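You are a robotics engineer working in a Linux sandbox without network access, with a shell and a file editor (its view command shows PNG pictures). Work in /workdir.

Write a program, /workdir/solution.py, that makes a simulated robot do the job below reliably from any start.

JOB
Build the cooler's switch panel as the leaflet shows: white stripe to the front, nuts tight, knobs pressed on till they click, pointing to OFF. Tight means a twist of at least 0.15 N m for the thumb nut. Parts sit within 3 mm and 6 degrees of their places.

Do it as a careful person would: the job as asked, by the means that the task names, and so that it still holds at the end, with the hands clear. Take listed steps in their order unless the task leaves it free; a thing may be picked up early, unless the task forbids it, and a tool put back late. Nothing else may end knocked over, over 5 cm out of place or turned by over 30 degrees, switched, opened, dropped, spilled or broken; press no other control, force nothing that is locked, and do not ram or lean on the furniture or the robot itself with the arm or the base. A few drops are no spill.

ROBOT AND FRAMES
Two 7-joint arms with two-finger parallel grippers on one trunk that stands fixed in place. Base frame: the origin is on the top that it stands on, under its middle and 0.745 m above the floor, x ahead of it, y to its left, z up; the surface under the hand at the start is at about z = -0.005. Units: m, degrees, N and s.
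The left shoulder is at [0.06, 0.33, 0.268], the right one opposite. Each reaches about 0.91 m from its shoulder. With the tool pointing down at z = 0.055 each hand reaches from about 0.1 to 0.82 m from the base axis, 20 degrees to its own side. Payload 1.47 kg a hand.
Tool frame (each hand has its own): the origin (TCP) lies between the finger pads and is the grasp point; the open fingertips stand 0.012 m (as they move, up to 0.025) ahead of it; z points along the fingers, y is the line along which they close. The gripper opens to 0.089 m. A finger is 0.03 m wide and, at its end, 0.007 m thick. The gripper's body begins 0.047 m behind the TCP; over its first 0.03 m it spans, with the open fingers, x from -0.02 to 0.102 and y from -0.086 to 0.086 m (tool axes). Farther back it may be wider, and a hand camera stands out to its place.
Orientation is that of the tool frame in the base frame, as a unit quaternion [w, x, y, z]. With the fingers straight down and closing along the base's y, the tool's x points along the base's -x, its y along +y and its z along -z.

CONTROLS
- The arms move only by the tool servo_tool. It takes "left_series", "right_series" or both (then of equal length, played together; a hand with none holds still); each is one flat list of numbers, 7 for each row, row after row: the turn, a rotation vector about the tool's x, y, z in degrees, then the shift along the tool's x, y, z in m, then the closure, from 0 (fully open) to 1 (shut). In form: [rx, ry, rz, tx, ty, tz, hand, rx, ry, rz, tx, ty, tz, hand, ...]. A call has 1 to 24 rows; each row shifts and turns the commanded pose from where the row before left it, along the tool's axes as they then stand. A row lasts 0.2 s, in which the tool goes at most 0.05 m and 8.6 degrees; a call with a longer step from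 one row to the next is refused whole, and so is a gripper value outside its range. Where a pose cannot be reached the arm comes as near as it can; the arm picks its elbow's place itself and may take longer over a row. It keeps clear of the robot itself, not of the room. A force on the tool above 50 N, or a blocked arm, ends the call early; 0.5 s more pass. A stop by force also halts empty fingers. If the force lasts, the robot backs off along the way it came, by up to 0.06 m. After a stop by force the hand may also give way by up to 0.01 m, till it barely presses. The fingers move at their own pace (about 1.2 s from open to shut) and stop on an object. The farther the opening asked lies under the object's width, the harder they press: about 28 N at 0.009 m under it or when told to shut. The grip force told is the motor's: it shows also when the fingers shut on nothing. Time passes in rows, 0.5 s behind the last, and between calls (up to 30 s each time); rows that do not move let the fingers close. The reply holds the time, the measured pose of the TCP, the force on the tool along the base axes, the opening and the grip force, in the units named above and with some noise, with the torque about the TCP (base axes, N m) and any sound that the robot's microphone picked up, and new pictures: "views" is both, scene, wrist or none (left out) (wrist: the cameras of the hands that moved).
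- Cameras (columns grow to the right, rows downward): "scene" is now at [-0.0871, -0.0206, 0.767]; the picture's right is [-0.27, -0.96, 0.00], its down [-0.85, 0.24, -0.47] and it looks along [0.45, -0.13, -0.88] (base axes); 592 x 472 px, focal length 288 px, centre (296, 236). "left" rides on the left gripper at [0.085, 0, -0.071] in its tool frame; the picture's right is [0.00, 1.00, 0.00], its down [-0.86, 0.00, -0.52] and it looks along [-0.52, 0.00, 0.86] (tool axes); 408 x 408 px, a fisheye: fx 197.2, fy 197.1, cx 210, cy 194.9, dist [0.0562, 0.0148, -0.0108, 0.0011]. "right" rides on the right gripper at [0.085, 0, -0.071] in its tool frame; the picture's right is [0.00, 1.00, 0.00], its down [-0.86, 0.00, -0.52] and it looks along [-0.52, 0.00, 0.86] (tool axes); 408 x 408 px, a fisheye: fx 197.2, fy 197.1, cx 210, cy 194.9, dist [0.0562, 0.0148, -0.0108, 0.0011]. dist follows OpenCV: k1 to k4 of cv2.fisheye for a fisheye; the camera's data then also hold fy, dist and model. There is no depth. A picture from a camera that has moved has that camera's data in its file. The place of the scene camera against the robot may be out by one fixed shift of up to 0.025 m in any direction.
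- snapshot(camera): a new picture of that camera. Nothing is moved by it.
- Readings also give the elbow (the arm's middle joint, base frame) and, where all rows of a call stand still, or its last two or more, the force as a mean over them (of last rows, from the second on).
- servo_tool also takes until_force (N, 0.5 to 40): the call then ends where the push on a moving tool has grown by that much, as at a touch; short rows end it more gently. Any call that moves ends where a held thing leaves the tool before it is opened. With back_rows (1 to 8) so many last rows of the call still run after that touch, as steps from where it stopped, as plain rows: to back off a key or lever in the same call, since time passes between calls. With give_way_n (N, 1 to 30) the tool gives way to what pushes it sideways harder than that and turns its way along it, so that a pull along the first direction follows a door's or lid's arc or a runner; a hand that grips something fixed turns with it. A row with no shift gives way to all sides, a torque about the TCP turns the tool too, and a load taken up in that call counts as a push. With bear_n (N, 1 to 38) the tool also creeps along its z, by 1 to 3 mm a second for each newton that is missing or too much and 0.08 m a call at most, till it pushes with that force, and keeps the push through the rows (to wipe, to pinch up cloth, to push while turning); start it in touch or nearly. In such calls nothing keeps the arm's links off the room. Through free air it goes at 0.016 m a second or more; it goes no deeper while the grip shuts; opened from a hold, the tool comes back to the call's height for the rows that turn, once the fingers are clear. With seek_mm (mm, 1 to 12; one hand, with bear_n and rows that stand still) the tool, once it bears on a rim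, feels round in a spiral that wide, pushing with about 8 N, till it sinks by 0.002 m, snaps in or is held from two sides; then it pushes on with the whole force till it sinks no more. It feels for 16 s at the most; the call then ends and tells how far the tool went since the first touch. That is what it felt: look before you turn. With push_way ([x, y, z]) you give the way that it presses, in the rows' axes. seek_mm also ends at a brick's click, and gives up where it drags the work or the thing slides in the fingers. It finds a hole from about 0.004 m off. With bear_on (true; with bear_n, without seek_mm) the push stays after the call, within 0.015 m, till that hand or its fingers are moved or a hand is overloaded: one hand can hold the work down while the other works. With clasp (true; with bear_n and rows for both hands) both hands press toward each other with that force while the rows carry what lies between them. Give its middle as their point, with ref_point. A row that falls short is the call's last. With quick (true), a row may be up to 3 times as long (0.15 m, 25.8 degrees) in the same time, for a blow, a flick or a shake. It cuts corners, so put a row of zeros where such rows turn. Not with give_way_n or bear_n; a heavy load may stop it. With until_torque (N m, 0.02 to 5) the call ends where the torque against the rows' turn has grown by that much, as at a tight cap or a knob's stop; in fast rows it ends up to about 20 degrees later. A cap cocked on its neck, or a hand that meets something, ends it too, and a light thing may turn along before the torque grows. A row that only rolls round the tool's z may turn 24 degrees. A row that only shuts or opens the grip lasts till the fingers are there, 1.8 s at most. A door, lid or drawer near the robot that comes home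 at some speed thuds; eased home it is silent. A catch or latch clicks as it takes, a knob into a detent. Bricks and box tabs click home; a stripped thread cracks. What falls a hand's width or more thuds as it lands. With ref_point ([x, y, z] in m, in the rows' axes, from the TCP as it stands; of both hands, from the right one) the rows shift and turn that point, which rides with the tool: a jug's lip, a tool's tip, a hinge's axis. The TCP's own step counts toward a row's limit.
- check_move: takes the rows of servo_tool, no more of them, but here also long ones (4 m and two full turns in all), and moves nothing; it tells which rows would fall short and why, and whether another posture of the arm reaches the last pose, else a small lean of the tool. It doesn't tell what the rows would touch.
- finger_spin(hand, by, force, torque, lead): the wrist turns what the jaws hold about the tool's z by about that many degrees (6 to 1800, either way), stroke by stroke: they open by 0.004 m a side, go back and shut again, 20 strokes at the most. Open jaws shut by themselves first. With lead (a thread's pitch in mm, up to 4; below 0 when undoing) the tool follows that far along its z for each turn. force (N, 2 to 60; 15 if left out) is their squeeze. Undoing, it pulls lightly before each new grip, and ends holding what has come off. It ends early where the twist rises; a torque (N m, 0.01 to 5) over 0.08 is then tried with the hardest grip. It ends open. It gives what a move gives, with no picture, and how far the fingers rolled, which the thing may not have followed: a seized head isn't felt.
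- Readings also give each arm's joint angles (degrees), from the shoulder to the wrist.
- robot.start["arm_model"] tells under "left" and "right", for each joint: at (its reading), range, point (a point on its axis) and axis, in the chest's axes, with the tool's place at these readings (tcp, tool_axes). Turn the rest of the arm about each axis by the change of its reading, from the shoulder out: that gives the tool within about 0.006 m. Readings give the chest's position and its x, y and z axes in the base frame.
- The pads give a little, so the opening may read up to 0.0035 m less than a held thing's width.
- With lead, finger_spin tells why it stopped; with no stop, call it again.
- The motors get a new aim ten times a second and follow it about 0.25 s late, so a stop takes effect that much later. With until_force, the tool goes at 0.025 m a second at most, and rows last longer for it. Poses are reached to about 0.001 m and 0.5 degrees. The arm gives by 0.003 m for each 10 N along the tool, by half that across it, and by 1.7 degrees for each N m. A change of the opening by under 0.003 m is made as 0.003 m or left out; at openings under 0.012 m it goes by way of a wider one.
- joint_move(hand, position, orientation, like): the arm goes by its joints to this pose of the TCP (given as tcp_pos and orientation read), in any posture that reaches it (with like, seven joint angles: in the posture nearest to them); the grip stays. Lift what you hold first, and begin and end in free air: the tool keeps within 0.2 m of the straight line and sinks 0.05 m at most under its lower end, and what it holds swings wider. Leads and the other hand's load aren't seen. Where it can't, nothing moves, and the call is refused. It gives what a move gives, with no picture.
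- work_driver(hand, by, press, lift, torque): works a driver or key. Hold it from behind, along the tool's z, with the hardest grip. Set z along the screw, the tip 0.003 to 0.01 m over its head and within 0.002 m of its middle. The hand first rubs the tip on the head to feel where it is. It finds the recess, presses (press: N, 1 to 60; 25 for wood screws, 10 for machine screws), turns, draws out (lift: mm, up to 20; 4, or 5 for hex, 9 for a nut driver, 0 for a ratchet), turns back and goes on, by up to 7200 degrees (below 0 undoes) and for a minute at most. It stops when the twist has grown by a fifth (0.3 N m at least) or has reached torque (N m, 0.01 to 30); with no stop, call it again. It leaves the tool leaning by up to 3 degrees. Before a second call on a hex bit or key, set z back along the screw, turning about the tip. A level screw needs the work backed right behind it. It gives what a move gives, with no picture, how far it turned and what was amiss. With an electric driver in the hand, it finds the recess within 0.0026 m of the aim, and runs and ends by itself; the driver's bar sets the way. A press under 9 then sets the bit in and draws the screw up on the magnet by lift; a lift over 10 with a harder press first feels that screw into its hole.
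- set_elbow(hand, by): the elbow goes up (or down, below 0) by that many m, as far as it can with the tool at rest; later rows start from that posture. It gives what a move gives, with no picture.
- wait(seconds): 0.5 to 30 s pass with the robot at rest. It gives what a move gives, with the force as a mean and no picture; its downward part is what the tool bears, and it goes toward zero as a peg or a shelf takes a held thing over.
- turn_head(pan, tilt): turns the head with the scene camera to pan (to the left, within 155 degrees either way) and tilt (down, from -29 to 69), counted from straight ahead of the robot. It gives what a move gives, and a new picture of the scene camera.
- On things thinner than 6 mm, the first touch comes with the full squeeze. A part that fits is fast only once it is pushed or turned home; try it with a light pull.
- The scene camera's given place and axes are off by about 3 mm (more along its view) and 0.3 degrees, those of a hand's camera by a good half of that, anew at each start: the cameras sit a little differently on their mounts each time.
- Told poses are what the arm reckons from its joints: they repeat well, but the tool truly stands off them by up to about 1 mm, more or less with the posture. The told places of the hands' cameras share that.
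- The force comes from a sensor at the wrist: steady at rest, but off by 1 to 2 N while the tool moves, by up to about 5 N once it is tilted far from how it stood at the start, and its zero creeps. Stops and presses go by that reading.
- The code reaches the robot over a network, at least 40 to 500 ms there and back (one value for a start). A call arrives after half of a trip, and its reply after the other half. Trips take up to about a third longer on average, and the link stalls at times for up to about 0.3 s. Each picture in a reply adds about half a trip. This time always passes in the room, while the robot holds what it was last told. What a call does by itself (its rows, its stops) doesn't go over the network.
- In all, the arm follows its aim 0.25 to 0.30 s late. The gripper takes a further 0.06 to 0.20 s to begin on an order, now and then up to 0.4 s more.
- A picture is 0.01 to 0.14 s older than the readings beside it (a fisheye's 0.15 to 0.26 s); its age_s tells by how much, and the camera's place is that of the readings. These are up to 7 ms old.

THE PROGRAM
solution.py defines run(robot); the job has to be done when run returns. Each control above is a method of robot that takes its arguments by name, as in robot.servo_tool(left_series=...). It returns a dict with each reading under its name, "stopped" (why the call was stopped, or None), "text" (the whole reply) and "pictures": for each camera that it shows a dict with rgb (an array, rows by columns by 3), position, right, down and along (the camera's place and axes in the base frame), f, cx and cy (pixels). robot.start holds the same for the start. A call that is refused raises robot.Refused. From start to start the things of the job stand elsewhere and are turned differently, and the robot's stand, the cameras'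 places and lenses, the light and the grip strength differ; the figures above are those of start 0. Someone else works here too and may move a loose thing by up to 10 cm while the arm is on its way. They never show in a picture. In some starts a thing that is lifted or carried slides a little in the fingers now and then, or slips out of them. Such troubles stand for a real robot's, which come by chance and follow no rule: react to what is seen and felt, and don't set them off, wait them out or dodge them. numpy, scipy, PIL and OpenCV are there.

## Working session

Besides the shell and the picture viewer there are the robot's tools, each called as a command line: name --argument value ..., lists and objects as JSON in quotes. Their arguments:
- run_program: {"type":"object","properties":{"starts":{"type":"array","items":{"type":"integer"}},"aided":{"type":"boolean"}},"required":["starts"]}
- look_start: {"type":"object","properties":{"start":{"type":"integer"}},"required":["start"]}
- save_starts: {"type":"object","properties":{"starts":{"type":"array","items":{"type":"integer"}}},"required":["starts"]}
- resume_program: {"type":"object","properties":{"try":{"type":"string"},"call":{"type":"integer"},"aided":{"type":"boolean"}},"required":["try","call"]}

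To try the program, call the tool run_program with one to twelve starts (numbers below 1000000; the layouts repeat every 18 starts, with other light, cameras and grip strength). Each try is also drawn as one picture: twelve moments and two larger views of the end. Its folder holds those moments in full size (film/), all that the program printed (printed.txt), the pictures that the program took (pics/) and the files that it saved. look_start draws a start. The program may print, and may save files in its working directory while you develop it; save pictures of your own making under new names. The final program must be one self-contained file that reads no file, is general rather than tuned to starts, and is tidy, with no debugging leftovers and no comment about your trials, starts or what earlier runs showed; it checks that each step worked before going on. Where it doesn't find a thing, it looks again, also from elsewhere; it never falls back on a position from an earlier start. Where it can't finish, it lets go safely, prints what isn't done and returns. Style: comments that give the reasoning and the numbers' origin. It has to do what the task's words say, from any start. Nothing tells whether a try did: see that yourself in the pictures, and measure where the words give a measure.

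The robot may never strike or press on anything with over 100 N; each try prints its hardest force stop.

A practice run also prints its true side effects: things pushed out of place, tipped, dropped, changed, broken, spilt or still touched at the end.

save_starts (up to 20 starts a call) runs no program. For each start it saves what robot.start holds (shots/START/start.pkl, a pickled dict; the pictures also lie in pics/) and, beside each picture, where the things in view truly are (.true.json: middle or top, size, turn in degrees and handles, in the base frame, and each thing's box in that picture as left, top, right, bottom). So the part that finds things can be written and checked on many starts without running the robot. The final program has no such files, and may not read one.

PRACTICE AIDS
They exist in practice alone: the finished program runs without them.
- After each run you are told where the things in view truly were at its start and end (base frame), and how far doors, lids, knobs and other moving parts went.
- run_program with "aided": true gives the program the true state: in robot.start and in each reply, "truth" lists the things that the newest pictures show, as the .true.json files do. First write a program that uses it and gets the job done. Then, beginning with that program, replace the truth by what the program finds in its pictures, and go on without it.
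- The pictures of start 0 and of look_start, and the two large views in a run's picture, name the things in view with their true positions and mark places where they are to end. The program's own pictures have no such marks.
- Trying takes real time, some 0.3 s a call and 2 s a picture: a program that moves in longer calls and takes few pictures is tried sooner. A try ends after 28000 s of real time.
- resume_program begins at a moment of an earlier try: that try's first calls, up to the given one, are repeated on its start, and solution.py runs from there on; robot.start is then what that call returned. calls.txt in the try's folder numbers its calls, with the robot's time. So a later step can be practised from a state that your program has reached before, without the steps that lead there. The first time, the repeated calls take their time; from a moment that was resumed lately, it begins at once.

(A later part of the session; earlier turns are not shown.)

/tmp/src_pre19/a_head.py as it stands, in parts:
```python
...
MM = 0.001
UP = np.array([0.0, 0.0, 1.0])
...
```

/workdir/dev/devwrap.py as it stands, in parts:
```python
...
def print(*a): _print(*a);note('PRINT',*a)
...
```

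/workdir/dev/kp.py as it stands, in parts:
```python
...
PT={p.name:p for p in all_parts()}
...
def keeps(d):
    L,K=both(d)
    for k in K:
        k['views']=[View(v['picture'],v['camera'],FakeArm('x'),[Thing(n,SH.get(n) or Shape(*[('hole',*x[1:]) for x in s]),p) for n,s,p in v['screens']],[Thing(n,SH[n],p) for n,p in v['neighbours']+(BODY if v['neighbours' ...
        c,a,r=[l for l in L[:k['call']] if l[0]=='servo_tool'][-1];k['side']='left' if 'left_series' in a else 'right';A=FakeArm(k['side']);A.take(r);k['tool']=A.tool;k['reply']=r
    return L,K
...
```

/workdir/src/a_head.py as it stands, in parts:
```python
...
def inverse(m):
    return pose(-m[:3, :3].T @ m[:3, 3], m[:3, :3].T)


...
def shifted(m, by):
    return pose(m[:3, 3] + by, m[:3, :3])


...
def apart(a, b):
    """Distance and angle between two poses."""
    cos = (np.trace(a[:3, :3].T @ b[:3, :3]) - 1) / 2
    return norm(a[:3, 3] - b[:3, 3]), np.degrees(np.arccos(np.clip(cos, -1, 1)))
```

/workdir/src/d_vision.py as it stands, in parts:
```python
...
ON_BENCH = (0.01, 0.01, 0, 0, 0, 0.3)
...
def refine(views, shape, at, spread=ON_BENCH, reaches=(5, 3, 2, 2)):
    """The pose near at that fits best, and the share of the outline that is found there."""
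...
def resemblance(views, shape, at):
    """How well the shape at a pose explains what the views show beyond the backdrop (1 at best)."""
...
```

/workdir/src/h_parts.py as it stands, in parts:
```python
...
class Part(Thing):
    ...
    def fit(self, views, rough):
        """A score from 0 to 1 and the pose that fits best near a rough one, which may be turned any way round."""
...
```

```bash
cd /workdir && cat src/h_parts.py src/i_plan.py
```

```text
# ----------------------------------------------------------------------------
# The parts: how each is found and how it may be held
# ----------------------------------------------------------------------------

# A part that is there scores over the first; other things hardly ever reach the second.
LIKELY, SURE = 0.2, 0.5


# tool is the tool's pose in the part's frame, and width is the part's width between the fingers.
Hold = namedtuple('Hold', 'price tool width')


class Part(Thing):
    """A loose part; its measures are in mm.

    widths maps each yaw of the hand against the part to the part's width there.
    tips are the heights of the fingertips over its foot, the best first, and offsets places along it.
    period is the turn after which it fits its seat again, and mark tells its front from its back.
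    falls are the turns, about its own axis and then about a level one, after which it can lie still.
    """

    def __init__(self, name, shape, widths, tips, period, falls, mark=None, offsets=(0,)):
        super().__init__(name, shape)
        self.widths, self.tips, self.period, self.mark, self.offsets = widths, tips, period, mark, offsets
        self.falls = [turn(0, tilt) @ turn(2, yaw) for yaw, tilt in falls]
        self.round = shape.round[0]
        self.seated, self.dropped, self.last_seen = False, False, None

    def lose(self):
        self.last_seen, self.pose = self.middle, None

    def lying(self, spot, rotation):
        """The pose in which the part, turned so, rests with its middle over a spot."""
        under = [*(rotation @ self.shape.middle)[:2], (self.shape.rims()[0] @ rotation[2]).min()]
        return pose(spot - under, rotation)

    def holds(self, pitches, edgewise=False):
        """The ways to hold the part as it lies; with edgewise, also those at the very edge of the 30 mm wide fingers."""
        tips = self.tips if upright(self.pose) else (2.5,)
        heights = apply(self.pose, self.shape.rims()[0])[:, 2] / MM
        waist = (self.tips[0] * MM + self.shape.high[2]) / 2
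        for pitch, (yaw, width), tip, offset in itertools.product(pitches, self.widths.items(), tips, self.offsets):
            x, y, z = self.pose[:3, :3] @ turn(2, yaw)[:, 1]
            axes = downward(np.degrees(np.arctan2(-x, y)), pitch)
            # A leaning finger dips one corner.  As a rule that corner is drawn in towards the
            # part's middle, so that the finger's end crosses the middle at most 3 mm higher.
            end = axes[:, 0] * np.copysign(1, axes[2, 0])
            usual = 3 / max(end[2], 0.2)
            for corner in [usual] + [c for c in (5.5, 24.5) if edgewise and abs(c - usual) > 5]:
                height = heights.min() + max(tip + min(corner, usual) * end[2], 2.5 + corner * end[2])
                middle = [*apply(self.pose, [offset * MM, 0, waist])[:2], height * MM]
                tool = inverse(self.pose) @ pose(middle + (15 - corner) * MM * end - fingertip(width * MM) * axes[:, 2], axes)
                clear = (self.shape.distance(apply(tool, HAND[:, 1:4] * MM)) > HAND[:, 4] * MM).all()
                if abs(z) < 0.1 and clear and height < heights.max() - 5.5:
                    price = 3 * abs(pitch) + 30 * tips.index(tip) + 2 * abs(offset) + 50 * (corner != usual)
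                    yield Hold(price, tool, width * MM)

    def fit(self, views, rough):
        """A score from 0 to 1 and the pose that fits best near a rough one, which may be turned any way round."""
        plain = self.round and upright(rough)

        def scored(at):
            at, quality = refine(views, self.shape, at, ON_BENCH[:5] + (0,) if plain else ON_BENCH, (3, 2, 2))
            # The capacitor has next to no colour of its own, so good edges alone will do for it.
            return quality * max(resemblance(views, self.shape, at), quality * (self.shape is CAPACITOR)), at

        half = self.period // 2 if upright(rough) else 180
        yaws = [0] if plain else range(-7, 8) if self.shape is PLATE else range(-half, half, 15)
        pivot = pose(apply(rough, self.shape.middle))
        gains, poses = aim(views, self.shape, [pivot @ pose(yaw=yaw) @ inverse(pivot) @ rough for yaw in yaws], 0.018)
        crests = [i for i in np.argsort(-gains) if gains[i] >= max(gains[i - 1], np.roll(gains, -1)[i])]
        best = max(scored(rough), *(scored(poses[i]) for i in crests[:4]), key=first)
        if LIKELY / 3 < best[0] < SURE:
            # Faint colours aim poorly, so the edges get a chance from some places nearby.
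            best = max(best, *(scored(shifted(best[1], 4 * MM * way)) for way in HEXAGON), key=first)
        return best

    def recognise(self, views, rough):
        """Like fit, but a part that has been dropped may lie on any side, and a mark tells front from back."""
        spot = np.append(apply(rough, self.shape.middle)[:2], apply(rough, self.shape.rims()[0])[:, 2].min())
        others = [self.lying(spot, rotation) for rotation in [np.eye(3)] + self.falls
                  if self.dropped and norm(rotation[2] - rough[2, :3]) > 0.1]
        score, at = max((self.fit(views, start) for start in [rough] + others), key=first)
        if self.mark and upright(at):
            for turns in (np.arange(0, 360, 8), np.arange(-6, 6.1)) if self.round else ((0, 180),):
                at = max((at @ pose(yaw=t) for t in turns), key=lambda p: mark_evidence(views, self.shape, p, *self.mark))
        return score, at


def all_parts():
    def all_round(width, start=0):
        return dict.fromkeys(range(start, 360, 30), width)

    sides, over = [(0, 90), (90, 90), (270, 90)], [(0, 180)]
    # The fingertips stay over the 8 mm high frames and rings, and over the feet of lamp and fuse holder.
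    # A switch on its back is propped up by its terminals; lamp and fuse holder lie on their feet's rims.
    parts = [Part(colour + ' switch', switch_shape(colour), {0: 26, 90: 30, 180: 26, 270: 30}, (10,), 360,
                  sides + [(180, 117)], ('brass', 'bench')) for colour in ('yellow', 'black', 'blue')]
    parts += [Part('fuse holder', FUSE, all_round(13), (15.5,), 30, [(0, 93)]),
              Part('pilot lamp', LAMP, all_round(12), (15,), 30, [(0, 93)]),
              Part('capacitor', CAPACITOR, {0: 36, 90: 18, 180: 36, 270: 18}, (12,), 180, sides[:2]),
              Part('face plate', PLATE, {0: 58, 180: 58}, (9, 14), 360, [], ('white', 'navy'), (0, 30, -30, 60, -60))]
    parts += [Part('thumb nut', NUT, all_round(22), (4,), 30, [(0, 90)] + over) for _ in range(2)]
    # A knob has twelve flats.  Taken by its corners it would turn in the fingers.
    return parts + [Part('pointer knob', KNOB, all_round(38, 15), (3.5, 8), 360, [(15, 90)] + over, ('red', 'white'))
                    for _ in range(3)]


def peaks(layer, where):
    """The cells of a layer's local maxima, the highest first."""
    cells = np.argwhere((layer == cv2.dilate(layer, np.ones((5, 5)))) & (layer > 0.15) & where)
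    return sorted(map(tuple, cells), key=lambda cell: -layer[cell])


def dark_spots(views, height, centre, span):
    """The capacitor's top is as grey as the bench: it shows by its dark, colourless sides alone."""
    chart = Chart(views, height + 0.006, centre, (span, span))
    dark = np.clip(-chart.tints[..., 0], 0, 0.3) * (norm(chart.tints[..., 1:]) < 0.1)
    return 10 * (blurred(dark, 4) - blurred(dark, 10)) * np.minimum(chart.weight / 400 ** 2, 1)


def find_parts(room, views, wanted, centre, span):
    """Gives a pose to each wanted part that the views show within span of centre."""
    chart = Chart(views, room.height + 0.016, centre, (span, span))
    ground = chart.points(np.stack(np.indices(chart.weight.shape), -1)) - 0.013 * UP
    free = (chart.weight > 1) & on_bench(room, ground)
    for thing in room.body + room.things():
        free &= thing.gap(ground, 0.006, 0) > 0
    # The footplates' dark corners look like dark parts, and must not crowd out the other hints.
    dark = np.any([footplate.gap(ground, 0.01, 0) < 0 for footplate in room.footplates], 0)
    for part in sorted(wanted, key=lambda p: (p.shape is CAPACITOR, -p.shape.size)):
        if part.shape is PLATE:
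            likeness, at = chart.find(PLATE, range(0, 180, 4), free, rim=10)
            hints = [(likeness, at[:3, 3], yaw_of(at))]
        else:
            layer = dark_spots(views, room.height, centre, span) if part.shape is CAPACITOR else chart.likeness(part.shape)
            hints = [(layer[c], chart.points(c), 0) for c in peaks(layer, free & ~dark)[:6] + peaks(layer, free & dark)[:4]]
        found = []
        for likeness, place, yaw in hints:
            near = sorted((v for v in views if v.shows(place[None])[0]), key=lambda v: norm(v.eye - place))
            score, at = part.recognise(near[:5] or views[-1:], pose([*place[:2], room.height], yaw=yaw))
            rim = apply(at, part.shape.rims()[0])
            if min(thing.gap(rim, 0).min() for thing in room.body + room.things()) > -5 * MM: note('cand', part.name, score, at, likeness)  #D
            if score > LIKELY and min(thing.gap(rim, 0).min() for thing in room.body + room.things()) > -5 * MM:
                found.append((score * likeness, at))
                if score > SURE:
                    break
        if found:
            part.pose = max(found, key=first)[1]
            free &= part.gap(ground, 0.008, 0) > 0
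            note('found', part.name, max(found, key=first)[0], part.pose)  #D


# ----------------------------------------------------------------------------
# Planning: which hand takes a part, how, and whether it has to be set down on the way
# ----------------------------------------------------------------------------

# A hand at a part whose pose is at.  Its joints are those of the hand hovering over it.
Grasp = namedtuple('Grasp', 'price arm hold at opening joints')
Plan = namedtuple('Plan', 'price start end final')
LET_GO = 8 * MM  # How far the fingers open past a part to release it.
PITCHES = (0, 15, -15, 27, -27)  # Near a pillar a hand has to lean.


def hover_over(room, tool, way=UP):
    """The pose along a way from tool at which a held part clears the 55 mm studs."""
    return shifted(tool, max(room.height + 0.12 - tool[2, 3], 0.06) * way / way[2])


def way_in(tool):
    """The line on which a hand comes to a part: along the fingers, but no flatter than 45 degrees."""
    x, y, z = -tool[:3, 2]
    return np.array([x, y, max(z, np.hypot(x, y))])


def cheapest(options):
    return min(filter(None, options), key=first, default=None)


class Planner:
    """Prices the ways of moving one part.  A price counts roughly in degrees of wrist travel."""

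    def __init__(self, room, part):
        self.room, self.part, self.known = room, part, {}

    def reach(self, arm, tool, gap, way, mate):
        """The price of working at a tool pose and the posture for hovering over it, or None.

        mate is the grasp at the other end of the carry, if that is known.
        """
        wrist = mate and flipped(mate.joints)
        key = (arm, gap, wrist, *np.round([*way, *tool.flat], 4))
            self.known[key] = self.work_out(arm, tool, hover_over(self.room, tool, way), gap, wrist)

    def work_out(self, arm, tool, hover, gap, wrist):
        joints = postures(arm.side, tool)
        if not len(joints):
            return None
        balls = np.concatenate([HAND, finger_balls(gap)])
        centres = np.array([apply(m, balls[:, 1:4] * MM) for m in np.linspace(tool, hover, 5)])
        gaps = self.room.gaps(centres, balls[:, 4] * MM, self.part).min(0)
        if gaps.min() < 0:
            return None
        fixed = 5000 * np.clip(0.01 - gaps[1:], 0, None).sum()
        for mishap in self.room.mishaps:
            distance, angle = apart(mishap.at @ mishap.hold.tool, tool)
            fixed += (mishap.arm is arm and distance < 0.03) * (30 + 120 * (angle < 10))
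        # Behind the mast is hard to get to.
        x, y, _ = hover[:3, 3] - SHOULDER[arm.side]
        fixed += 100 * (np.degrees(np.arctan2(y, x)) * SENSE[arm.side][0] > 115)
        # Plain postures are best: the arm in one plane and off its joints' ends.
        price = np.abs(joints) @ [0, 0, 0.6, 0, 1, 0, 0.1] + 4 * np.clip(25 - slack(joints), 0, None)
        # Flipping the wrist during a carry would swing the part sideways by 45 degrees or more.
        price += 100 * flipped(joints) if wrist is None else 600 * (flipped(joints) != wrist)
        for batch in np.array_split(np.argsort(price), len(joints) // 24 + 1):
            spare = arm.spare(joints[batch], gap, self.part)
            prices = fixed + price[batch] + 1500 * np.clip(0.02 - spare[:, -7:], 0, None).sum(1)
            for k in [k for k in np.argsort(prices) if spare[k].min() >= 0][:3]:
                high = arm.slid_posture(joints[batch[k]], hover, gap, self.part)
                if high is not None:
                    return prices[k], high
        return None

    def start(self, arm, hold, at, mate=None):
        """The grasp that takes the part from a pose, or None."""
        tool = at @ hold.tool
        for extra, opening in ((0, hold.width + 2 * LET_GO), (40, hold.width + LET_GO)):
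            found = self.reach(arm, tool, opening, way_in(tool), mate)
            if found:
                return Grasp(hold.price + extra + found[0], arm, hold, at, opening, found[1])
        return None

    def end(self, arm, hold, at, mate=None):
        """The grasp that leaves the part at a pose, or None."""
        found = self.reach(arm, at @ hold.tool, hold.width + LET_GO, UP, mate)
        return found and Grasp(found[0], arm, hold, at, hold.width + LET_GO, found[1])

    def starts(self, at, pitches, edgewise=False):
        """The few best grasps of each arm for taking the part from a pose."""
        holds = list(self.part.holds(pitches, edgewise))
        found = [[self.start(arm, hold, at) for hold in holds] for arm in self.room.arms]
        return [grasp for grasps in found for grasp in sorted(filter(None, grasps), key=first)[:3]]

    @staticmethod
    def join(start, end, final=False):
        return start and end and Plan(start.price + end.price + 0.2 * norm((end.joints - start.joints) * WEIGHTS), start, end, final)

    def resting_places(self, rotation):
        """Lists of poses, turned all round, at free spots of the bench; first those that suit both arms."""
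        room, rim = self.room, self.part.shape.rims()[0][::4]
        spots = bench_spots(room, room.chassis.middle, 0.5)
        spots = spots[on_bench(room, spots, 0.12) & (spots[:, 0] > 0.1)] * [1, 1, 0] + room.height * UP
        obstacles = room.body + room.footplates + room.things(self.part)
        free = np.min([thing.gap(spots + 0.01 * UP, 0, 0.2) for thing in obstacles], 0)
        stretch = [np.abs(norm((spots - at)[:, :2]) - 0.42) for at in SHOULDER.values()]
        price = np.max(stretch, 0) + np.min(stretch, 0) - 4 * np.minimum(free, 0.1)
        for _ in range(8):
            spot = spots[price.argmin()]
            price[norm(spots - spot) < 0.1] += 1
            poses = [self.part.lying(spot, turn(2, yaw) @ rotation) for yaw in range(0, 360, 30)]
            yield [at for at in poses if min(thing.gap(apply(at, rim), 0).min() for thing in obstacles) > 0.025]

    def put_by(self, start, rotation):
        """The plan that leaves the part, turned so, anywhere on the bench; as low as the fingers allow."""
        def plans():
            for poses in self.resting_places(rotation):
                for at in poses[:1]:
                    low = apply(at @ start.hold.tool, finger_balls(start.hold.width)[:, 1:4] * MM)[:, 2].min()
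                    poses = [shifted(at, max(self.room.height + 2 * MM - low, 0) * UP) for at in poses]
                yield cheapest(self.join(start, self.end(start.arm, start.hold, at, start)) for at in poses)

        return cheapest(itertools.islice(filter(None, plans()), 2))

    def to_feet(self, at):
        """The plan that tips a fallen part up by about a quarter turn: the hand leans one way, then the other.

        It can lean by 65 degrees with its camera on top, and by 35 with its camera underneath.
        """
        angle = 90 if lean_of(at) > 150 else min(lean_of(at), 100)
        plans = []
        for pitch, sense in ((35, 1), (30, 1), (35 - angle, -1), (30 - angle, -1)):
            for start in self.starts(at, [pitch]):
                tipped = at @ start.hold.tool @ pose(rotation=turn(1, sense * angle)) @ inverse(start.hold.tool)
                if lean_of(tipped) < lean_of(at) - 80:
                    plans.append((start.price, start, tipped[:3, :3]))
        return next(filter(None, (self.put_by(start, rotation) for _, start, rotation in sorted(plans, key=first))), None)

    def to_seat(self, ends, at):
        """The cheapest plan from a pose to one of some grasps, which are sorted by price."""
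        best = None
        for end in ends:
            if best and end.price + end.hold.price > best.price:
                break
            best = cheapest([best, self.join(self.start(end.arm, end.hold, at, end), end, True)])
        return best

    def plan(self, seat, pitches):
        """The next move on the part's way to its seat, or None."""
        part, onward = self.part, self.to_feet
        if upright(part.pose):
            seats = [seat @ pose(yaw=yaw) for yaw in range(0, 360, part.period)]
            ends = filter(None, itertools.starmap(self.end, itertools.product(self.room.arms, part.holds(pitches), seats)))
            # At the seat an awkward hold counts twice.
            onward = partial(self.to_seat, sorted((end._replace(price=end.price + end.hold.price) for end in ends), key=first))
        plans = [onward(part.pose)]
        if not plans[0] or plans[0].final and plans[0].price > 300:
            starts = self.starts(part.pose, [0])
            if not starts or cheapest(starts).price > 150:
                starts = self.starts(part.pose, [0, 15, -15, 27, -27, 37, -39, -50], True)
            for poses in self.resting_places(part.pose[:3, :3]):
                alike = part.period == 30 and upright(part.pose)
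                for group in [poses] if alike else zip(poses):
                    leg = cheapest(self.join(s, self.end(s.arm, s.hold, at, s)) for s in starts for at in group)
                    rest = leg and onward(leg.end.at)
                    if rest:
                        plans.append(leg._replace(price=leg.price + rest.price + 150))
                if len(plans) > 3:
                    break
        return cheapest(plans)
```

```bash
cd /workdir && cat src/j_work.py; cat dev/mk.sh dev/devwrap.py dev/ed.py dev/n.sh dev/kp.py dev/t44.py
```

```text
# ----------------------------------------------------------------------------
# Taking, carrying and setting in
# ----------------------------------------------------------------------------

def search(room, wanted, centre, radius, count):
    """Looks for some parts within a radius of a place, from up to count new points of view."""
    views = sweep(room, bench_spots(room, centre, radius), [], count, (0.14, 0.28), 1300)
    keep('search', part=wanted[0].name, views=views, at=pose(centre), radius=radius, height=room.height, wall=room.wall.pose)  #D
    find_parts(room, views, wanted, centre, radius + 0.04)


def find_again(room, part):
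    """Looks for a part where it was last seen, and then over more and more of the bench."""
    everywhere = room.chassis.middle, 0.7, 14
    near = [] if part.last_seen is None else [(part.last_seen, 0.14, 4), (part.last_seen, 0.3, 7)]
    for place in near + [everywhere] * 2:
        search(room, [part], *place)
        if part.pose is not None:
            return
    raise Unfinished(f'the {part.name} is not to be found')


def measure_part(arm, part):
    """Measures the part under a hovering hand.  False if it is no longer as it was."""
    views = arm.study(part.middle)
    score, at = part.recognise(views, part.pose)
    at, quality = refine(views, part.shape, at, (0.01, 0.01, 0.0005 * (len(views) - 1), 0, 0, 0.3 * (not part.round)), (2, 1.5))
    distance, angle = apart(at, part.pose)
    note('measure', part.name, len(views), score, quality, at, distance * 1000, angle, true_of(part, at))  #D
    keep('measure', part=part.name, views=views, at=at, prior=part.pose)  #D
    if score < LIKELY * 0.75:  # At a known place less will do.
        part.lose()
        return False
    part.pose = at
    return distance < 0.01 and angle < 12


def approach(part, grasp):
    """Brings a hand over a part and measures it.  False if it is no longer as it was."""
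    arm, arm.room.doing = grasp.arm, grasp
    arm.grip(grasp.opening)
    arm.travel(grasp.joints)
    return measure_part(arm, part)


def shut_on(arm, part, width):
    arm.grip(0)
    if abs(arm.gap - width) > 2 * MM:
        raise Trouble(f'the fingers shut to {arm.gap / MM:.0f} mm, which is not the width of the {part.name}')


def take(part, grasp):
    arm, tool = grasp.arm, part.pose @ grasp.hold.tool
    hover = hover_over(arm.room, tool, way_in(tool))
    arm.slide(hover)
    try:
        if arm.slide(tool, 0.005, until_force=4)['stopped']:
            if apart(arm.tool, tool)[0] > 3 * MM:
                raise Trouble(f'the fingers met something on the way down to the {part.name}')
            arm.shift(3 * MM * UP)  # They touched the bench, and will reach 2 mm farther as they shut.
        shut_on(arm, part, grasp.hold.width)
        note('grip', part.name, arm.gap, (inverse(tool) @ arm.tool)[:3, 3] * 1000, arm.force)  #D
        # The fingers centre the part and square it up; along them it stays where it was seen.
        arm.load, arm.grasp, arm.in_hand = part, grasp, inverse(grasp.hold.tool)
        arm.in_hand[::2, 3] = (inverse(arm.tool) @ part.pose)[::2, 3]
    finally:
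        if not arm.load:
            arm.grip(grasp.opening)
        arm.shift((hover - arm.tool)[:3, 3])


def measure_seat(arm, seat):
    """The seat's pose as the hovering hand sees it, which takes in that arm's own errors."""
    chassis = arm.room.chassis
    views = arm.study(apply(chassis.pose, seat.place + seat.entry * UP))
    keep('seat', part=seat.name, views=views, at=chassis.pose, place=seat.place)  #D
    if seat.pin:
        expected = chassis.pose @ pose(seat.place)
        at, quality = refine(views, seat.pin, expected, (0.002, 0.002, 0, 0, 0, 0), (4, 2, 1.5))
        note('pin', len(views), quality, (inverse(chassis.pose) @ at)[:3, 3] * 1000)  #D
        return at if quality > 0.25 else expected
    at, quality = refine(views, CHASSIS, chassis.pose, LEVEL, (4, 2, 1.5))
    note('seat', len(views), quality, inverse(chassis.pose) @ at)  #D
    if quality < 0.35:
        raise Trouble(f'the {arm.side} hand does not see the seat')
    chassis.pose = at
    return at @ pose(seat.place)


def lower(arm, goal, entry, enough, feel=False):
    """Lowers the held part from over the height of its first possible touch to within enough of goal."""
    target = goal @ inverse(arm.in_hand)
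    # On the way down the joints' friction carries the hand 0.4 mm outward.
    inward = unit((SHOULDER[arm.side] - target[:3, 3]) * [1, 1, 0])
    high = shifted(target, (entry + 4 * MM) * UP + 0.4 * MM * inward)
    arm.slide(shifted(target, (arm.tool - target)[2, 3] * UP))
    if not arm.can_slide(target):
        raise NoWay(f'the {arm.side} hand cannot get down with the {arm.load.name}')
    arm.settle(high)
    note('settled', (inverse(high) @ arm.tool)[:3, 3] * 1000, apart(high, arm.tool)[1], yaw_of(inverse(high) @ arm.tool))  #D

    def short():
        return (arm.tool - target)[2, 3]

    for force, step in ((3, 2 * MM), (8, 0.7 * MM)):
        if short() > enough:
            arm.shift(-(short() + 4 * MM) * UP, step, until_force=force)
            note('touch', force, (arm.tool - target)[:3, 3] * 1000, arm.force, true_of(arm.load, arm.load.pose))  #D
    if feel and short() > enough:
        reply = arm.servo([STILL] * 3, bear_n=8, seek_mm=2.5, push_way=(-arm.tool[2, :3]).tolist())
        note('seek', (arm.tool - target)[:3, 3] * 1000, arm.force, reply['stopped'], true_of(arm.load, arm.load.pose))  #D
    if short() > enough:
        keep('stuck', part=arm.load.name, views=[arm.look()], at=arm.load.pose)  #D
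        raise Trouble(f'the {arm.load.name} stops {short() / MM:.0f} mm too high')


def release(arm):
    arm.load = None
    arm.grip(arm.gap + LET_GO)
    arm.shift((hover_over(arm.room, arm.tool) - arm.tool)[:3, 3])


def set_down(grasp):
    """Leaves the held part on the bench."""
    arm, arm.room.doing = grasp.arm, grasp
    part, at = arm.load, grasp.at
    arm.travel(grasp.joints)
    # A part that has slid in the fingers may hang up to 10 mm lower than it was taken.
    lower(arm, at, 12 * MM, 10 * MM)
    spot = [*apply(at, part.shape.middle)[:2], arm.room.height]
    part.pose = part.lying(np.array(spot), turn(2, yaw_of(at)) if upright(at) else at[:3, :3])
    release(arm)


def free_hands(room):
    """After trouble: lifts the hands, and puts what they still hold on the bench."""
    for arm in room.arms:
        if arm.closure == 1 and not arm.load:
            arm.grip(arm.gap + LET_GO)
        if arm.tool[2, 3] < room.height + 0.11:
            arm.shift((hover_over(room, arm.tool) - arm.tool)[:3, 3], 0.01)
        if arm.load:
            plan = Planner(room, arm.load).put_by(arm.grasp._replace(joints=arm.joints), arm.grasp.at[:3, :3])
            set_down(plan.end if plan else arm.grasp)


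def fill(room, seat):
    """One go at filling a seat.  Gives the part once it is in; None if it has only come nearer."""
    loose = [part for part in room.parts if part.name == seat.name and not part.seated]
    if all(part.pose is None for part in loose):
        find_again(room, loose[0])
    at = room.chassis.pose @ pose(seat.place)
    plans = {part: Planner(room, part).plan(at, seat.pitches) for part in loose if part.pose is not None}
    part = min(filter(plans.get, plans), key=lambda p: plans[p].price, default=None)
    if not part:
        raise Unfinished(f'no hand can bring the {seat.name} to its seat')
    plan = plans[part]
    arm = plan.start.arm
    note('PLAN', part.name, arm.side, plan.price, plan.final, plan.start.hold.tool, plan.start.joints.round(), plan.end.joints.round())  #D
    if part.shape is PLATE and plan.final:
        # The plate will hide the chassis from the camera, so the empty hand measures beforehand.
        room.doing = plan.end
        arm.travel(plan.end.joints)
        goal = measure_seat(arm, seat)
    if not approach(part, plan.start):
        return None
    take(part, plan.start)
    if not plan.final:
        return set_down(plan.end)
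    room.doing, room.heard = plan.end, ''
    arm.travel(plan.end.joints)
    if part.shape is not PLATE:
        goal = measure_seat(arm, seat)
    goal = goal @ inverse(at) @ plan.end.at
    lower(arm, goal, seat.entry, seat.enough, True)
    part.pose = goal = shifted(goal, (part.pose - goal)[2, 3] * UP)
    release(arm)
    if not measure_part(arm, part) or np.greater(apart(part.pose, goal), (4 * MM, 5)).any():
        raise Trouble(f'the {part.name} is not seen to sit in its place')
    part.seated = True
    return part


# ----------------------------------------------------------------------------
# Making fast
# ----------------------------------------------------------------------------

def come_to(room, part, holds):
    """Brings the handiest hand over a seated part: gives that arm and its tool's pose at the part."""
    planner = Planner(room, part)
    grasps = filter(None, (planner.end(arm, hold, part.pose) for arm in room.arms for hold in holds))
    grasp = min(grasps, key=lambda g: g.price + g.hold.price + norm((g.joints - g.arm.joints) * WEIGHTS), default=None)
    if not grasp:
        raise Unfinished(f'no hand gets at the {part.name}')
    if not approach(part, grasp):
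        part.pose = grasp.at
        raise Trouble(f'the {grasp.arm.side} hand does not see the {part.name} in its place')
    tool = part.pose @ grasp.hold.tool
    grasp.arm.slide(hover_over(room, tool))
    return grasp.arm, tool


def tighten(room, nut):
    """Runs a nut down its stud stroke by stroke, till the wrist feels it tight."""
    holds = list(nut.holds([0]))
    width = holds[0].width
    opening = width + LET_GO
    arm, tool = come_to(room, nut, holds)
    # With the tips 6.5 mm over the 37 mm high plate, the pads cover the nut's rim all the way down.
    tool[2, 3] = room.chassis.pose[2, 3] + 43.5 * MM + fingertip(opening)
    if arm.slide(tool, 0.005, until_force=4)['stopped']:
        raise Trouble('the fingers met something on the way down to the nut')
    rolls = np.arange(-180, 181, 5)
    joints = arm.joints + np.outer(rolls, np.eye(7)[6] * SENSE[arm.side])
    barred = rolls[(arm.spare(joints, opening, nut).min(1) < 0) | (np.abs(joints[:, 6]) > 160)]
    end = max(barred[barred > 0].min(initial=185) - 5, 0)
    stroke = min(end - barred[barred < 0].max(initial=-185) - 5, 180)
    note('stroke', end, stroke, arm.joints)  #D
    if stroke < 30:
        raise NoWay(f'the {arm.side} hand has no room to turn the nut')
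    halfway = arm.tool @ pose(yaw=end - stroke / 2)

    def ahead():
        return stroke / 2 - yaw_of(inverse(halfway) @ arm.tool)

    snug, zeros = False, []
    for _ in range(3600 // stroke):  # The nut has about six turns to go.
        arm.roll(ahead() - stroke)
        zeros.append(arm.twist)
        shut_on(arm, nut, width)
        snug, twists = arm.roll(ahead(), 3 if snug else 10, until_torque=0.1)['stopped'], [0]
        note('turn', arm.twist, arm.force, arm.tool, arm.gap, snug)  #D
        while snug and ahead() > 0:
            # The twist grows by 0.02 N m a step and reads 0.03 off, so twice 0.21 is surely over 0.15.
            arm.roll(2.5)
            twists.append(arm.twist - np.mean(zeros))
            note('  tight', twists[-1], arm.tool, true_of(nut, nut.pose))  #D
            if min(twists[-2:]) > 0.21:
                release(arm)
                nut.pose[2, 3] = room.chassis.pose[2, 3] + 37 * MM
                return nut
        arm.grip(opening)
    raise Trouble('the nut does not get tight')


def click(room, knob):
    """Presses on a knob's top with the shut fingers till it is heard to snap on."""
    if 'snap' in room.heard:
        return knob
    holds = []
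    for yaw, pitch in itertools.product(range(15, 360, 30), PITCHES):
        axes = downward(yaw, pitch)
        lowest = fingertip(0) * axes[:, 2] - np.sign(axes[2, 0].round(3)) * 15 * MM * axes[:, 0]
        holds.append(Hold(6 * abs(pitch), pose(knob.shape.high * UP - lowest, axes), 0))
    arm, tool = come_to(room, knob, holds)
    arm.grip(0)
    if not arm.slide(shifted(tool, -6 * MM * UP), 0.003, until_force=3)['stopped']:
        raise Trouble('the fingers do not meet the knob')
    zero, top = arm.force, arm.tool[2, 3]
    note('top', (arm.tool - tool)[:3, 3] * 1000)  #D
    while 'snap' not in room.heard:
        push = arm.force - zero
        if push[2] > 40 or top - arm.tool[2, 3] > 4 * MM:
            raise Trouble('the knob does not click')
        # The arm gives 0.3 mm a newton along the tool and half that across: 4 N more, and none sideways.
        arm.shift([*push[:2] * 0.15 * MM, -1.2 * MM])
        note('press', room.heard, arm.force - zero, (top - arm.tool[2, 3]) * 1000)  #D
    arm.shift((hover_over(room, arm.tool) - arm.tool)[:3, 3], 0.01)
    measure_part(arm, knob)  #D
    return knob


# ----------------------------------------------------------------------------
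# The job
# ----------------------------------------------------------------------------

# place is the part's foot on the chassis.  It can first touch at entry over that, and is in once within enough.
Seat = namedtuple('Seat', 'name place entry enough pitches pin finish')


def leaflet_steps():
    """The seats in the leaflet's order."""
    def seat(name, x, z, entry, enough, pitches=PITCHES, pin=None, finish=None):
        return Seat(name, np.array([x, 0, z]) * MM, entry * MM, enough * MM, pitches, pin, finish)

    return [seat('yellow switch', 72, 11, 8, 3), seat('black switch', 0, 11, 8, 3), seat('blue switch', -72, 11, 8, 3),
            seat('fuse holder', 36, 11, 8, 3), seat('pilot lamp', -36, 11, 8, 3), seat('capacitor', -110, 11, 9, 3),
            seat('face plate', 0, 11, 28, 2.5),
            *[seat('thumb nut', x, 37, 18, 9, (0,), STUD, tighten) for x in (-137, 137)],
            *[seat('pointer knob', x, 40, 11, 6, PITCHES, SHAFT, click) for x in (-72, 0, 72)]]


def persist(room, step, *arguments):
    """Goes at a step till it gives a result.  What went wrong is tried in another way the next time."""
    for _ in range(20):
        try:
            free_hands(room)
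            room.doing = None
            result = step(room, *arguments)
            if result:
                return result
        except Trouble as trouble:
            print(f'Trying again: {trouble}.')
            if room.doing and not isinstance(trouble, Slip):
                room.mishaps.append(room.doing)
    raise Unfinished('twenty goes did not do it')


def survey(robot, room):
    first_look(robot, room)
    views = [room.view(arm.picture, arm) for arm in room.arms]
    for arm in room.arms:
        arm.shift(max(0.35 - arm.tool[2, 3], 0) * UP, 0.04)
    sweep(room, bench_spots(room, room.chassis.middle, 0.5), views, 10)
    measure_bench(room, views)
    find_parts(room, views, room.parts, room.chassis.middle, 0.66)
    missing = [part for part in room.parts if part.pose is None]
    if missing:
        search(room, missing, room.chassis.middle, 0.6, 12)


def run(robot):
    room, steps = Room(robot), leaflet_steps()
    try:
        survey(robot, room)
        while steps:
            part = persist(room, fill, steps[0])
            if steps[0].finish:
                persist(room, steps[0].finish, part)
            del steps[0]
        print('The panel is built.')
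    except (Trouble, Unfinished) as reason:
        print(f'Stopped, because {reason}.  Not done: {", ".join(seat.name for seat in steps)}.')
    with suppress(Trouble):
        free_hands(room)
        for arm in room.arms:
            arm.withdraw(arm.other.joints[None])
#!/bin/bash
# usage: mk.sh [extra dev files]
cd /workdir; cat src/*.py "$@" dev/devwrap.py > solution.py; python -c "import ast;ast.parse(open('solution.py').read())" && wc -l solution.py


# ---- development harness (not part of the final program)
import pickle, time, traceback
_LOG=[];_T0=time.time();_NOW=[0.0];_TRUTH={}
def note(*a):
    def f(x):
        if isinstance(x,np.ndarray) and x.shape==(4,4): return f'<{(x[:3,3]*1000).round(1)} y{yaw_of(x):.1f} l{lean_of(x):.1f}>'
        if isinstance(x,(float,np.floating)): return f'{x:.4g}'
        if isinstance(x,np.ndarray): return np.array2string(x,precision=4,suppress_small=True,max_line_width=300)
        if isinstance(x,(list,tuple)): return '('+' '.join(f(i) for i in x)+')'
        return str(x)
    _NOTES.write(f'[{_NOW[0]:.0f}/{time.time()-_T0:.0f}#{len(_LOG)}] '+' '.join(f(x) for x in a)+'\n');_NOTES.flush()
_KEEP=[]
def keep(tag,views,**k):
    _KEEP.append(dict(tag=tag,call=len(_LOG),views=[dict(picture=v.picture,camera=v.camera,centres=v.centres,radii=v.radii,screens=[(t.name,t.shape.solids,t.pose) for t in v.screens],neighbours=[(t.name,t.pose) for t in v.neighbours]) for v in views],**k))
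def true_of(part,at):
    for _,_,r in _LOG[::-1]:
        if r.get('truth'):
            c=[t for t in r['truth'] if t['name']==part.name]
            if not c: return 'T?'
            t=min(c,key=lambda t:norm(t['centre']-at[:3,3]));d=(t['centre']-apply(at,part.shape.middle))*1000
            return f"T[{d[0]:.1f} {d[1]:.1f} {1000*(t['foot_top_z'][0]-at[2,3]):.1f} y{wrap(t['yaw']-yaw_of(at)):.1f} l{t.get('tilt')}]"
    return ''
class _Spy:
    def __init__(s,r): s.r=r;s.start=r.start;s.Refused=r.Refused
    def __getattr__(s,n):
        def call(**k):
            try: r=getattr(s.r,n)(**k)
            except s.r.Refused as e: note('REFUSAL',n,str(e).replace('\n',' ')[:400]);raise
            _NOW[0]=r.get('time',_NOW[0]);_LOG.append((n,k,r));return r
        return call
_run=run;_print=print
def print(*a): _print(*a);note('PRINT',*a)
def run(robot):
    global _NOTES
    _NOTES=open('notes.txt','w');_LOG.append(('start',{},robot.start))
    try: _run(_Spy(robot))
    except Exception: print(traceback.format_exc()[-1200:])
    note('end cpu',time.process_time());pickle.dump((_LOG,_KEEP),open('log.pkl','wb'))
def sub(f,a,b):
    f='/workdir/src/'+f if '/' not in f else f
    s=open(f).read();assert s.count(a)==1,(f,a,s.count(a));open(f,'w').write(s.replace(a,b))
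def cut(f,a,b,new):
    """replace from a up to (not including) b"""
    f='/workdir/src/'+f if '/' not in f else f
    s=open(f).read();i=s.index(a);j=s.index(b,i) if b else len(s);open(f,'w').write(s[:i]+new+s[j:])
#!/bin/bash
# usage: n.sh run pattern
grep -hE "$2" /workdir/runs/$1/notes.txt | sed 's/  */ /g; s/\[ /[/g' | sed -E 's/([0-9]\.[0-9]{3})[0-9]+/\1/g' | cut -c1-${3:-170}
from rp import *
SH={p.name:p.shape for p in all_parts()};SH.update(chassis=CHASSIS,mast=MAST,pillar=PILLAR,footplate=FOOTPLATE)
BODY=[(n,pose(s*[1,1,0])) for n in ('footplate','pillar') for s in SHOULDER.values()]+[('mast',pose())]
PT={p.name:p for p in all_parts()}
for k in PT: PT[k].shape=SH[k]
def keeps(d):
    L,K=both(d)
    for k in K:
        k['views']=[View(v['picture'],v['camera'],FakeArm('x'),[Thing(n,SH.get(n) or Shape(*[('hole',*x[1:]) for x in s]),p) for n,s,p in v['screens']],[Thing(n,SH[n],p) for n,p in v['neighbours']+(BODY if v['neighbours'] and v['neighbours'][-1][0]!='mast' else [])],v['centres'],v['radii']) for v in k['views']]
        c,a,r=[l for l in L[:k['call']] if l[0]=='servo_tool'][-1];k['side']='left' if 'left_series' in a else 'right';A=FakeArm(k['side']);A.take(r);k['tool']=A.tool;k['reply']=r
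    return L,K
def crop(v,P,s=3,n=300):
    uv=v.project(P);M=np.array([[s,0,n/2-uv[0]*s],[0,s,n/2-uv[1]*s]]);return cv2.warpAffine(np.ascontiguousarray(v.picture['rgb']),M,(n,n),flags=cv2.INTER_CUBIC),M
def drawn(v,shape,T,s=3,n=300):
    im,M=crop(v,apply(T,shape.middle),s,n)
    for q in borders(v,shape,T)[1]@M[:,:2].T+M[:,2]: cv2.circle(im,tuple(np.rint(q).astype(int)),1,(255,0,255),-1)
    return im
def true_at(L,call,name,near=None):
    for l in L[:call][::-1]:
        c=[t for t in truths([l]) if t['name']==name]
        if c: return min(c,key=lambda t:norm(t['centre']-near) if near is not None else 0)
from kp import *
D=pickle.load(open('/tmp/knobs.pkl','rb'))
def bar(view,at,mode,th):
    grid=np.stack(np.mgrid[-6:6.1:0.25,1:20.1:0.25,17.8:18],-1)[:,:,0]*MM
    rgb=sample(view.rgb,view.project(apply(at,grid)));rel=rgb/np.median(rgb,(0,1))
    red={'log':tint(rgb,np.median(rgb,(0,1)))[...,1],'lin':rel[...,0]-rel[...,1]}[mode]
    w=np.clip(red-th*red.max(),0,None).ravel()
    (xx,xy),(_,yy)=np.cov(grid.reshape(-1,3)[:,:2].T,aweights=w)
    return np.degrees(np.arctan2(-2*xy,yy-xx))/2,np.sqrt(yy)*1000
E0=np.array([wrap(yaw_of(at)-yaw_of(T)) for d,c,V,at,T in D]);print('old',E0.mean().round(2),E0.std().round(2),abs(E0).max().round(1))
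for mode in('log','lin'):
  for th in(0.2,0.35,0.5):
    R=[[bar(v,at,mode,th) for v in (V[0],V[-1])] for d,c,V,at,T in D];E=E0[:,None]+np.array(R)[...,0];M=E.mean(1)
    print(mode,th,E.mean(0).round(2),E.std(0).round(2),abs(E).max(0).round(1),'both',M.std().round(2),abs(M).max().round(1),np.array(R)[...,1].min().round(2))
R=np.array([[bar(v,at,'log',0.4) for v in (V[0],V[-1])] for d,c,V,at,T in D]);E=E0[:,None]+R[...,0];ims=[]
for i in np.argsort(-abs(E).max(1))[:6]:
    print(D[i][:2],E[i].round(1),R[i,:,1].round(2));ims+=[drawn(v,KNOB,D[i][3],3,200) for v in (D[i][2][0],D[i][2][-1])]
print(np.percentile(R[...,1],[2,10,50,90]))
tile(ims,6,'/tmp/a.png')
```

```bash
cd /workdir && cat dev/rp.py dev/lib.py | head -120; cat dev/t43.py | head -30
```

```text
from lib import *
import lib
lib.note=lambda *a:None
class R:
    def __init__(s,start): s.start=start
def both(d):
    L=pickle.load(open(glob.glob(f'/workdir/runs/{d}')[-1]+'/log.pkl','rb'));return L if isinstance(L,tuple) else (L,[])
def logof(d): return both(d)[0]
def truths(L):
    out=[]
    for _,_,r in L:
        for t in r.get('truth',[]):
            if not any(t['name']==o['name'] and norm(np.array(t['centre'])-o['centre'])<0.005 for o in out): out.append(t)
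    for t in out:
        T=pose([*t['centre'][:2],t['foot_top_z'][0]],yaw=t['yaw'])
        if 'switch' in t['name']: T=T@pose([0,-0.004,0])
        if 'chassis' in t['name']: T=T@pose([0,0,-0.006])
        t['T']=T
    return out
def replay(n):
    L=logof(f'01[01]_start{n}');rb=R(L[0][2]);room=Room(rb);first_look(rb,room)
    views=[room.view(a.picture,a) for a in room.arms]
    for _,k,r in L[1:]:
        for a in room.arms: a.read(r)
        for a in room.arms:
            if a.side in r.get('pictures',{}): views.append(room.view(r['pictures'][a.side],a))
    return room,views,truths(L),L
ALL=[0,1,2,3,5,6,7,8,9,10,11,13,14,15,16,17]
if __name__=='__main__':
    E=[]
    for n in ALL:
        L=logof(f'01[01]_start{n}')
        for c,k,r in L:
            if c=='joint_move':
                s=k['hand'];q=np.array(r[s+'_joint angles']);d=norm(ball_centres(s,q)-ball_centres(s,np.array(k['like']))).max();E.append((d,norm(np.array(r[s+'_tcp_pos'])-k['position'])))
                if d>0.015: print(n,np.round(k['like']),np.round(q-k['like']),round(d,3))
    print(np.percentile(E,[50,90,100],axis=0))
    room,views,tr,L=replay(7)
    tile([v.picture['rgb'] for v in views],4,'/tmp/a.png')
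import glob,pickle,sys,time,json
for _f in sorted(glob.glob('/workdir/src/*.py')): exec(compile(open(_f).read(),_f,'exec'))
from vt import tile,load,pics
np.set_printoptions(precision=4,suppress=True,linewidth=170)
def overlay(v,items,size=None,scale=5,masked=True):
    U=[borders(v,s,T)[1] for s,T in items];uv=np.concatenate(U)
    if not len(uv): return np.zeros((10,10,3),np.uint8)
    c=(uv.min(0)+uv.max(0))/2
    w,h=size if size else (uv.max(0)-uv.min(0)+16).astype(int)
    M=np.array([[scale,0,(w/2-c[0])*scale],[0,scale,(h/2-c[1])*scale]])
    im=cv2.warpAffine(np.ascontiguousarray(v.picture['rgb']),M,(int(w*scale),int(h*scale)),flags=cv2.INTER_CUBIC)
    im=np.clip(im*1.3,0,255).astype(np.uint8)
    for p in uv@M[:,:2].T+M[:,2]: cv2.circle(im,(int(round(p[0])),int(round(p[1]))),1,(255,0,255),-1)
    return im
def fmt(T): return f'{(T[:3,3]*1000).round(2)} yaw {yaw_of(T):.2f} lean {lean_of(T):.2f}'
class FakeArm:
    def __init__(s,n): s.side=n;s.lens_error=np.eye(4)
    def take(s,r):
        q=r[s.side+'_orientation'];s.tool=pose(r[s.side+'_tcp_pos'],Rotation.from_quat([*q[1:],q[0]]).as_matrix());s.gap=r[s.side+'_finger_gap']
from kp import *
import sys
D=[]
for d in sorted(glob.glob('/workdir/runs/01[39]*')+glob.glob('/workdir/runs/02*')):
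    L,K=keeps(d.split('/')[-1])
    for k in K:
        if k['part']=='pointer knob' and k['tag'] in('measure','released') and upright(k['at']):
            t=true_at(L,k['call'],k['part'],k['at'][:3,3])
            if t and not t.get('tilt') and norm((t['T']-k['at'])[:2,3])<0.006: D.append((d[-11:],k['call'],k['views'],k['at'],t['T']))
pickle.dump(D,open('/tmp/knobs.pkl','wb'));print(len(D))
```

```bash
cd /workdir/dev && cat > t45.py <<'E'
from kp import *
import collections,sys
S=collections.defaultdict(list)
ZS={'thumb nut':37,'pointer knob':40}
for d in sorted(glob.glob('/workdir/runs/'+sys.argv[1])):
    L,K=keeps(d.split('/')[-1])
    for k in K:
        if k['tag']!='measure': continue
        V=k['views'];ch=V[0].neighbours[0].pose;rel=inverse(ch)@k['prior']
        if abs(rel[1,3])>0.02 or abs(rel[0,3])>0.15: continue
        p=PT[k['part']];pr=shifted(k['prior'],max(ZS.get(p.name,11)*MM-rel[2,3],0)*UP)
        at,q=refine(V,p.shape,pr,ON_BENCH[:5]+(0,) if p.round else ON_BENCH,(3,2,2));r=resemblance(V,p.shape,at)
        s,at2=p.fit(V,pr)
        S[p.name].append((q,r,apart(at,pr)[0]*1000,apart(at,pr)[1],s,apart(at2,pr)[0]*1000,apart(at2,pr)[1]))
for n,s in S.items():
    s=np.array(s);print(n,len(s),'min',s.min(0).round(2),'\n      max',s.max(0).round(2))
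E
python t45.py '019*'
```

```text
yellow switch 11 min [0.51 0.78 0.08 0.06 0.41 0.17 0.06] 
      max [  0.58   0.87   1.59   1.36   0.54   1.71 179.32]
black switch 11 min [0.41 0.8  0.29 0.03 0.35 0.34 0.03] 
      max [  0.63   0.9    2.29   1.49   0.51   2.29 179.5 ]
blue switch 11 min [0.51 0.79 0.24 0.14 0.45 0.24 0.14] 
      max [  0.62   0.89   1.04   1.4    0.55   1.04 179.82]
fuse holder 10 min [0.47 0.73 0.32 0.   0.41 0.32 0.  ] 
      max [0.9  0.92 1.78 0.   0.77 1.78 0.  ]
pilot lamp 8 min [0.36 0.82 0.46 0.   0.29 0.46 0.  ] 
      max [0.73 0.9  1.97 0.   0.63 1.97 0.  ]
capacitor 8 min [0.22 0.22 1.   0.24 0.13 1.07 0.24] 
      max [ 0.48  0.56  1.9   6.58  0.29  7.88 91.98]
face plate 5 min [0.63 0.74 0.76 0.05 0.51 0.76 0.05] 
      max [0.8  0.81 1.12 0.41 0.64 1.12 0.41]
thumb nut 20 min [0.82 0.59 0.07 0.   0.48 0.07 0.  ] 
      max [0.96 0.85 1.29 0.   0.81 1.32 0.  ]
pointer knob 45 min [0.4  0.74 0.09 0.   0.32 0.09 0.  ] 
      max [0.99 0.87 3.04 0.   0.84 3.92 0.  ]
```

```bash
cd /workdir && grep -l "slipped" runs/*/printed.txt; grep -h -B6 -A3 "slipped" runs/01[2-9]*/notes.txt | sed 's/  */ /g' | cut -c1-170 | head -50; cat dev/t31.py; cd dev; python t31.py '019*' | tail -20
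```

```text
runs/013_start26/printed.txt
runs/019_start45/printed.txt
[346/394#181] settled [-0.1601 -0.2881 0.1521] 0.2315 0.03314
[349/397#182] touch 3 [ 0.1321 -0.3496 -0.9479] [-0.1 -0.3 0.5] T[0.9 0.3 0.6 y0.1 l0]
[352/401#184] PLAN yellow switch left 618.5 True <[ 0. 0. 35.1] y-0.0 l180.0> [ 58. 9. 1. 126. -0. 45. -144.] [80. 54. -1. 54. 1. 71. -4.]
[358/405#186] move left [ 0.3035 -0.0728 0.1135] [ 58. 9. 1. 126. -0. 45. -144.] off 3.295
[364/411#190] measure yellow switch 2 0.6332 0.7527 <[304.1 -72.5 -6.9] y157.2 l0.0> 0.7492 0.1961 T[-0.5 0.4 1.9 y-0.2 l0]
[372/417#195] grip yellow switch 0.026 [ 0.4489 1.0443 -1.4536] [-0.3 -0.2 0. ]
[375/420#197] PRINT yellow switch: the yellow switch slipped out of the fingers
[380/424#199] move left [0.2585 0.0378 0.1623] [ 56. -28. -0. 160. -0. 33. -16.] off 0.2165
[381/425#200] sweep left 0.4781 0.2718
[383/427#201] move left [ 0.2242 -0.0299 0.1611] [ 65. -18. -0. 152. -0. 31. 26.] off 1.4
--
[1036/1163#614] PLAN pointer knob left 263.3 True <[-2.9 0.8 30.8] y165.0 l165.0> [ 65. 20. 17. 117. 8. 33. 132.] [ 47. -13. 8. 153. 26. 34. 104.]
[1042/1167#616] move right [ 0.2089 -0.1395 0.5805] [ 52. -22. 0. 75. 0. 127. -2.] off 3.5
[1047/1169#617] move left [ 0.4134 -0.0882 0.1222] [ 50. 21. 0. 107. -0. 51. 154.] off 0.3535
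[1048/1170#618] move left [ 0.1246 -0.2271 0.1086] [ 65. 20. 17. 117. 8. 33. 132.] off 0.5
[1049/1171#619] measure pointer knob 1 0.756 0.8708 <[ 109.3 -249.9 -11.4] y-109.0 l0.0> 0.989 2 T[0.7 -0.1 1.4 y6.0 l0]
[1057/1177#624] grip pointer knob 0.0381 [-1.0976 0.3705 -6.8531] [-0.3 -1. 0.2]
[1058/1178#625] PRINT Trying again: the pointer knob slipped out of the fingers.
[1065/1183#627] move left [ 0.1819 -0.1132 0.153 ] [ 75. 3. 0. 126. -0. 51. -62.] off 9.7
[1066/1184#628] sweep left 0.4262 0.2773
[1068/1185#629] move right [ 0.0457 -0.0886 0.5805] [ 93. -22. 0. 75. 0. 127. -4.] off 3
from rp import *
for d in sorted(glob.glob('/workdir/runs/'+sys.argv[1])):
    L=logof(d.split('/')[-1]);last={};n=0
    for i,(c,k,r) in enumerate(L):
        if 'left_tcp_pos' not in r or not r.get('truth'): continue
        for s in ('left','right'):
            A=FakeArm(s);A.take(r)
            if r[s+'_grasp_force']<10 or A.gap<0.005: last.pop(s,None);continue
            t=min(r['truth'],key=lambda t:norm(t['centre']-A.tool[:3,3]))
            if norm(t['centre']-A.tool[:3,3])>0.08: continue
            rel=np.r_[apply(inverse(A.tool),t['centre'])*1000,wrap(t['yaw']-yaw_of(A.tool)),t.get('tilt') or 0]
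            if s not in last: n+=1
            if s in last and lean_of(A.tool)>175 and (abs(rel-last[s])[:3].max()>2.2 or abs(wrap(rel-last[s])[3:]).max()>3): print(d[-7:],i,c,t['name'],(rel-last[s]).round(1),round(A.tool[2,3],3),r[s+'_grasp_force'])
            if lean_of(A.tool)>175 or s not in last: last[s]=rel
    print(d[-7:],'grasps',n)
start45 138 joint_move fuse holder [-0.5 -0.2  0.4  9.6  0. ] 0.109 27.9
start45 247 servo_tool panel chassis [ -0.3  -0.6  -7.2 359.    0. ] 0.029 27.5
start45 369 servo_tool thumb nut [ 0.   0.  -0.9 -4.1  0. ] 0.109 27.8
start45 443 servo_tool thumb nut [-0.7 -0.1  0.5 -3.3  0. ] 0.056 28.1
start45 476 servo_tool pointer knob [-0.1  0.4 -3.3  0.1  1. ] 0.072 27.5
start45 644 joint_move pointer knob [ 0.1 -0.1 -0.1  3.3 30. ] 0.206 27.5
start45 grasps 44
start46 108 servo_tool panel chassis [ 0.4 -3.7  0.9  0.   0. ] 0.043 27.5
start46 266 servo_tool panel chassis [ 2.1  0.5 -2.3 -0.   0. ] 0.04 27.0
start46 267 servo_tool panel chassis [-0.2 -0.8 -4.5  0.   0. ] 0.035 27.5
start46 369 servo_tool thumb nut [-0.4 -0.1 -0.   3.1  0. ] 0.064 27.4
start46 grasps 38
start49 33 joint_move yellow switch [ 1.  -0.4  0.3 -0.3 15. ] 0.148 28.1
start49 grasps 37
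start51 grasps 3
start53 93 servo_tool panel chassis [0.  3.7 0.4 0.  0. ] 0.045 27.7
start53 350 servo_tool pilot lamp [ -35.8    0.3   -2.5 -121.     0. ] 0.04 27.6
start53 450 servo_tool thumb nut [-0.1  0.1  0.   7.1  0. ] 0.066 28.2
start53 grasps 39
_start9 grasps 5
```

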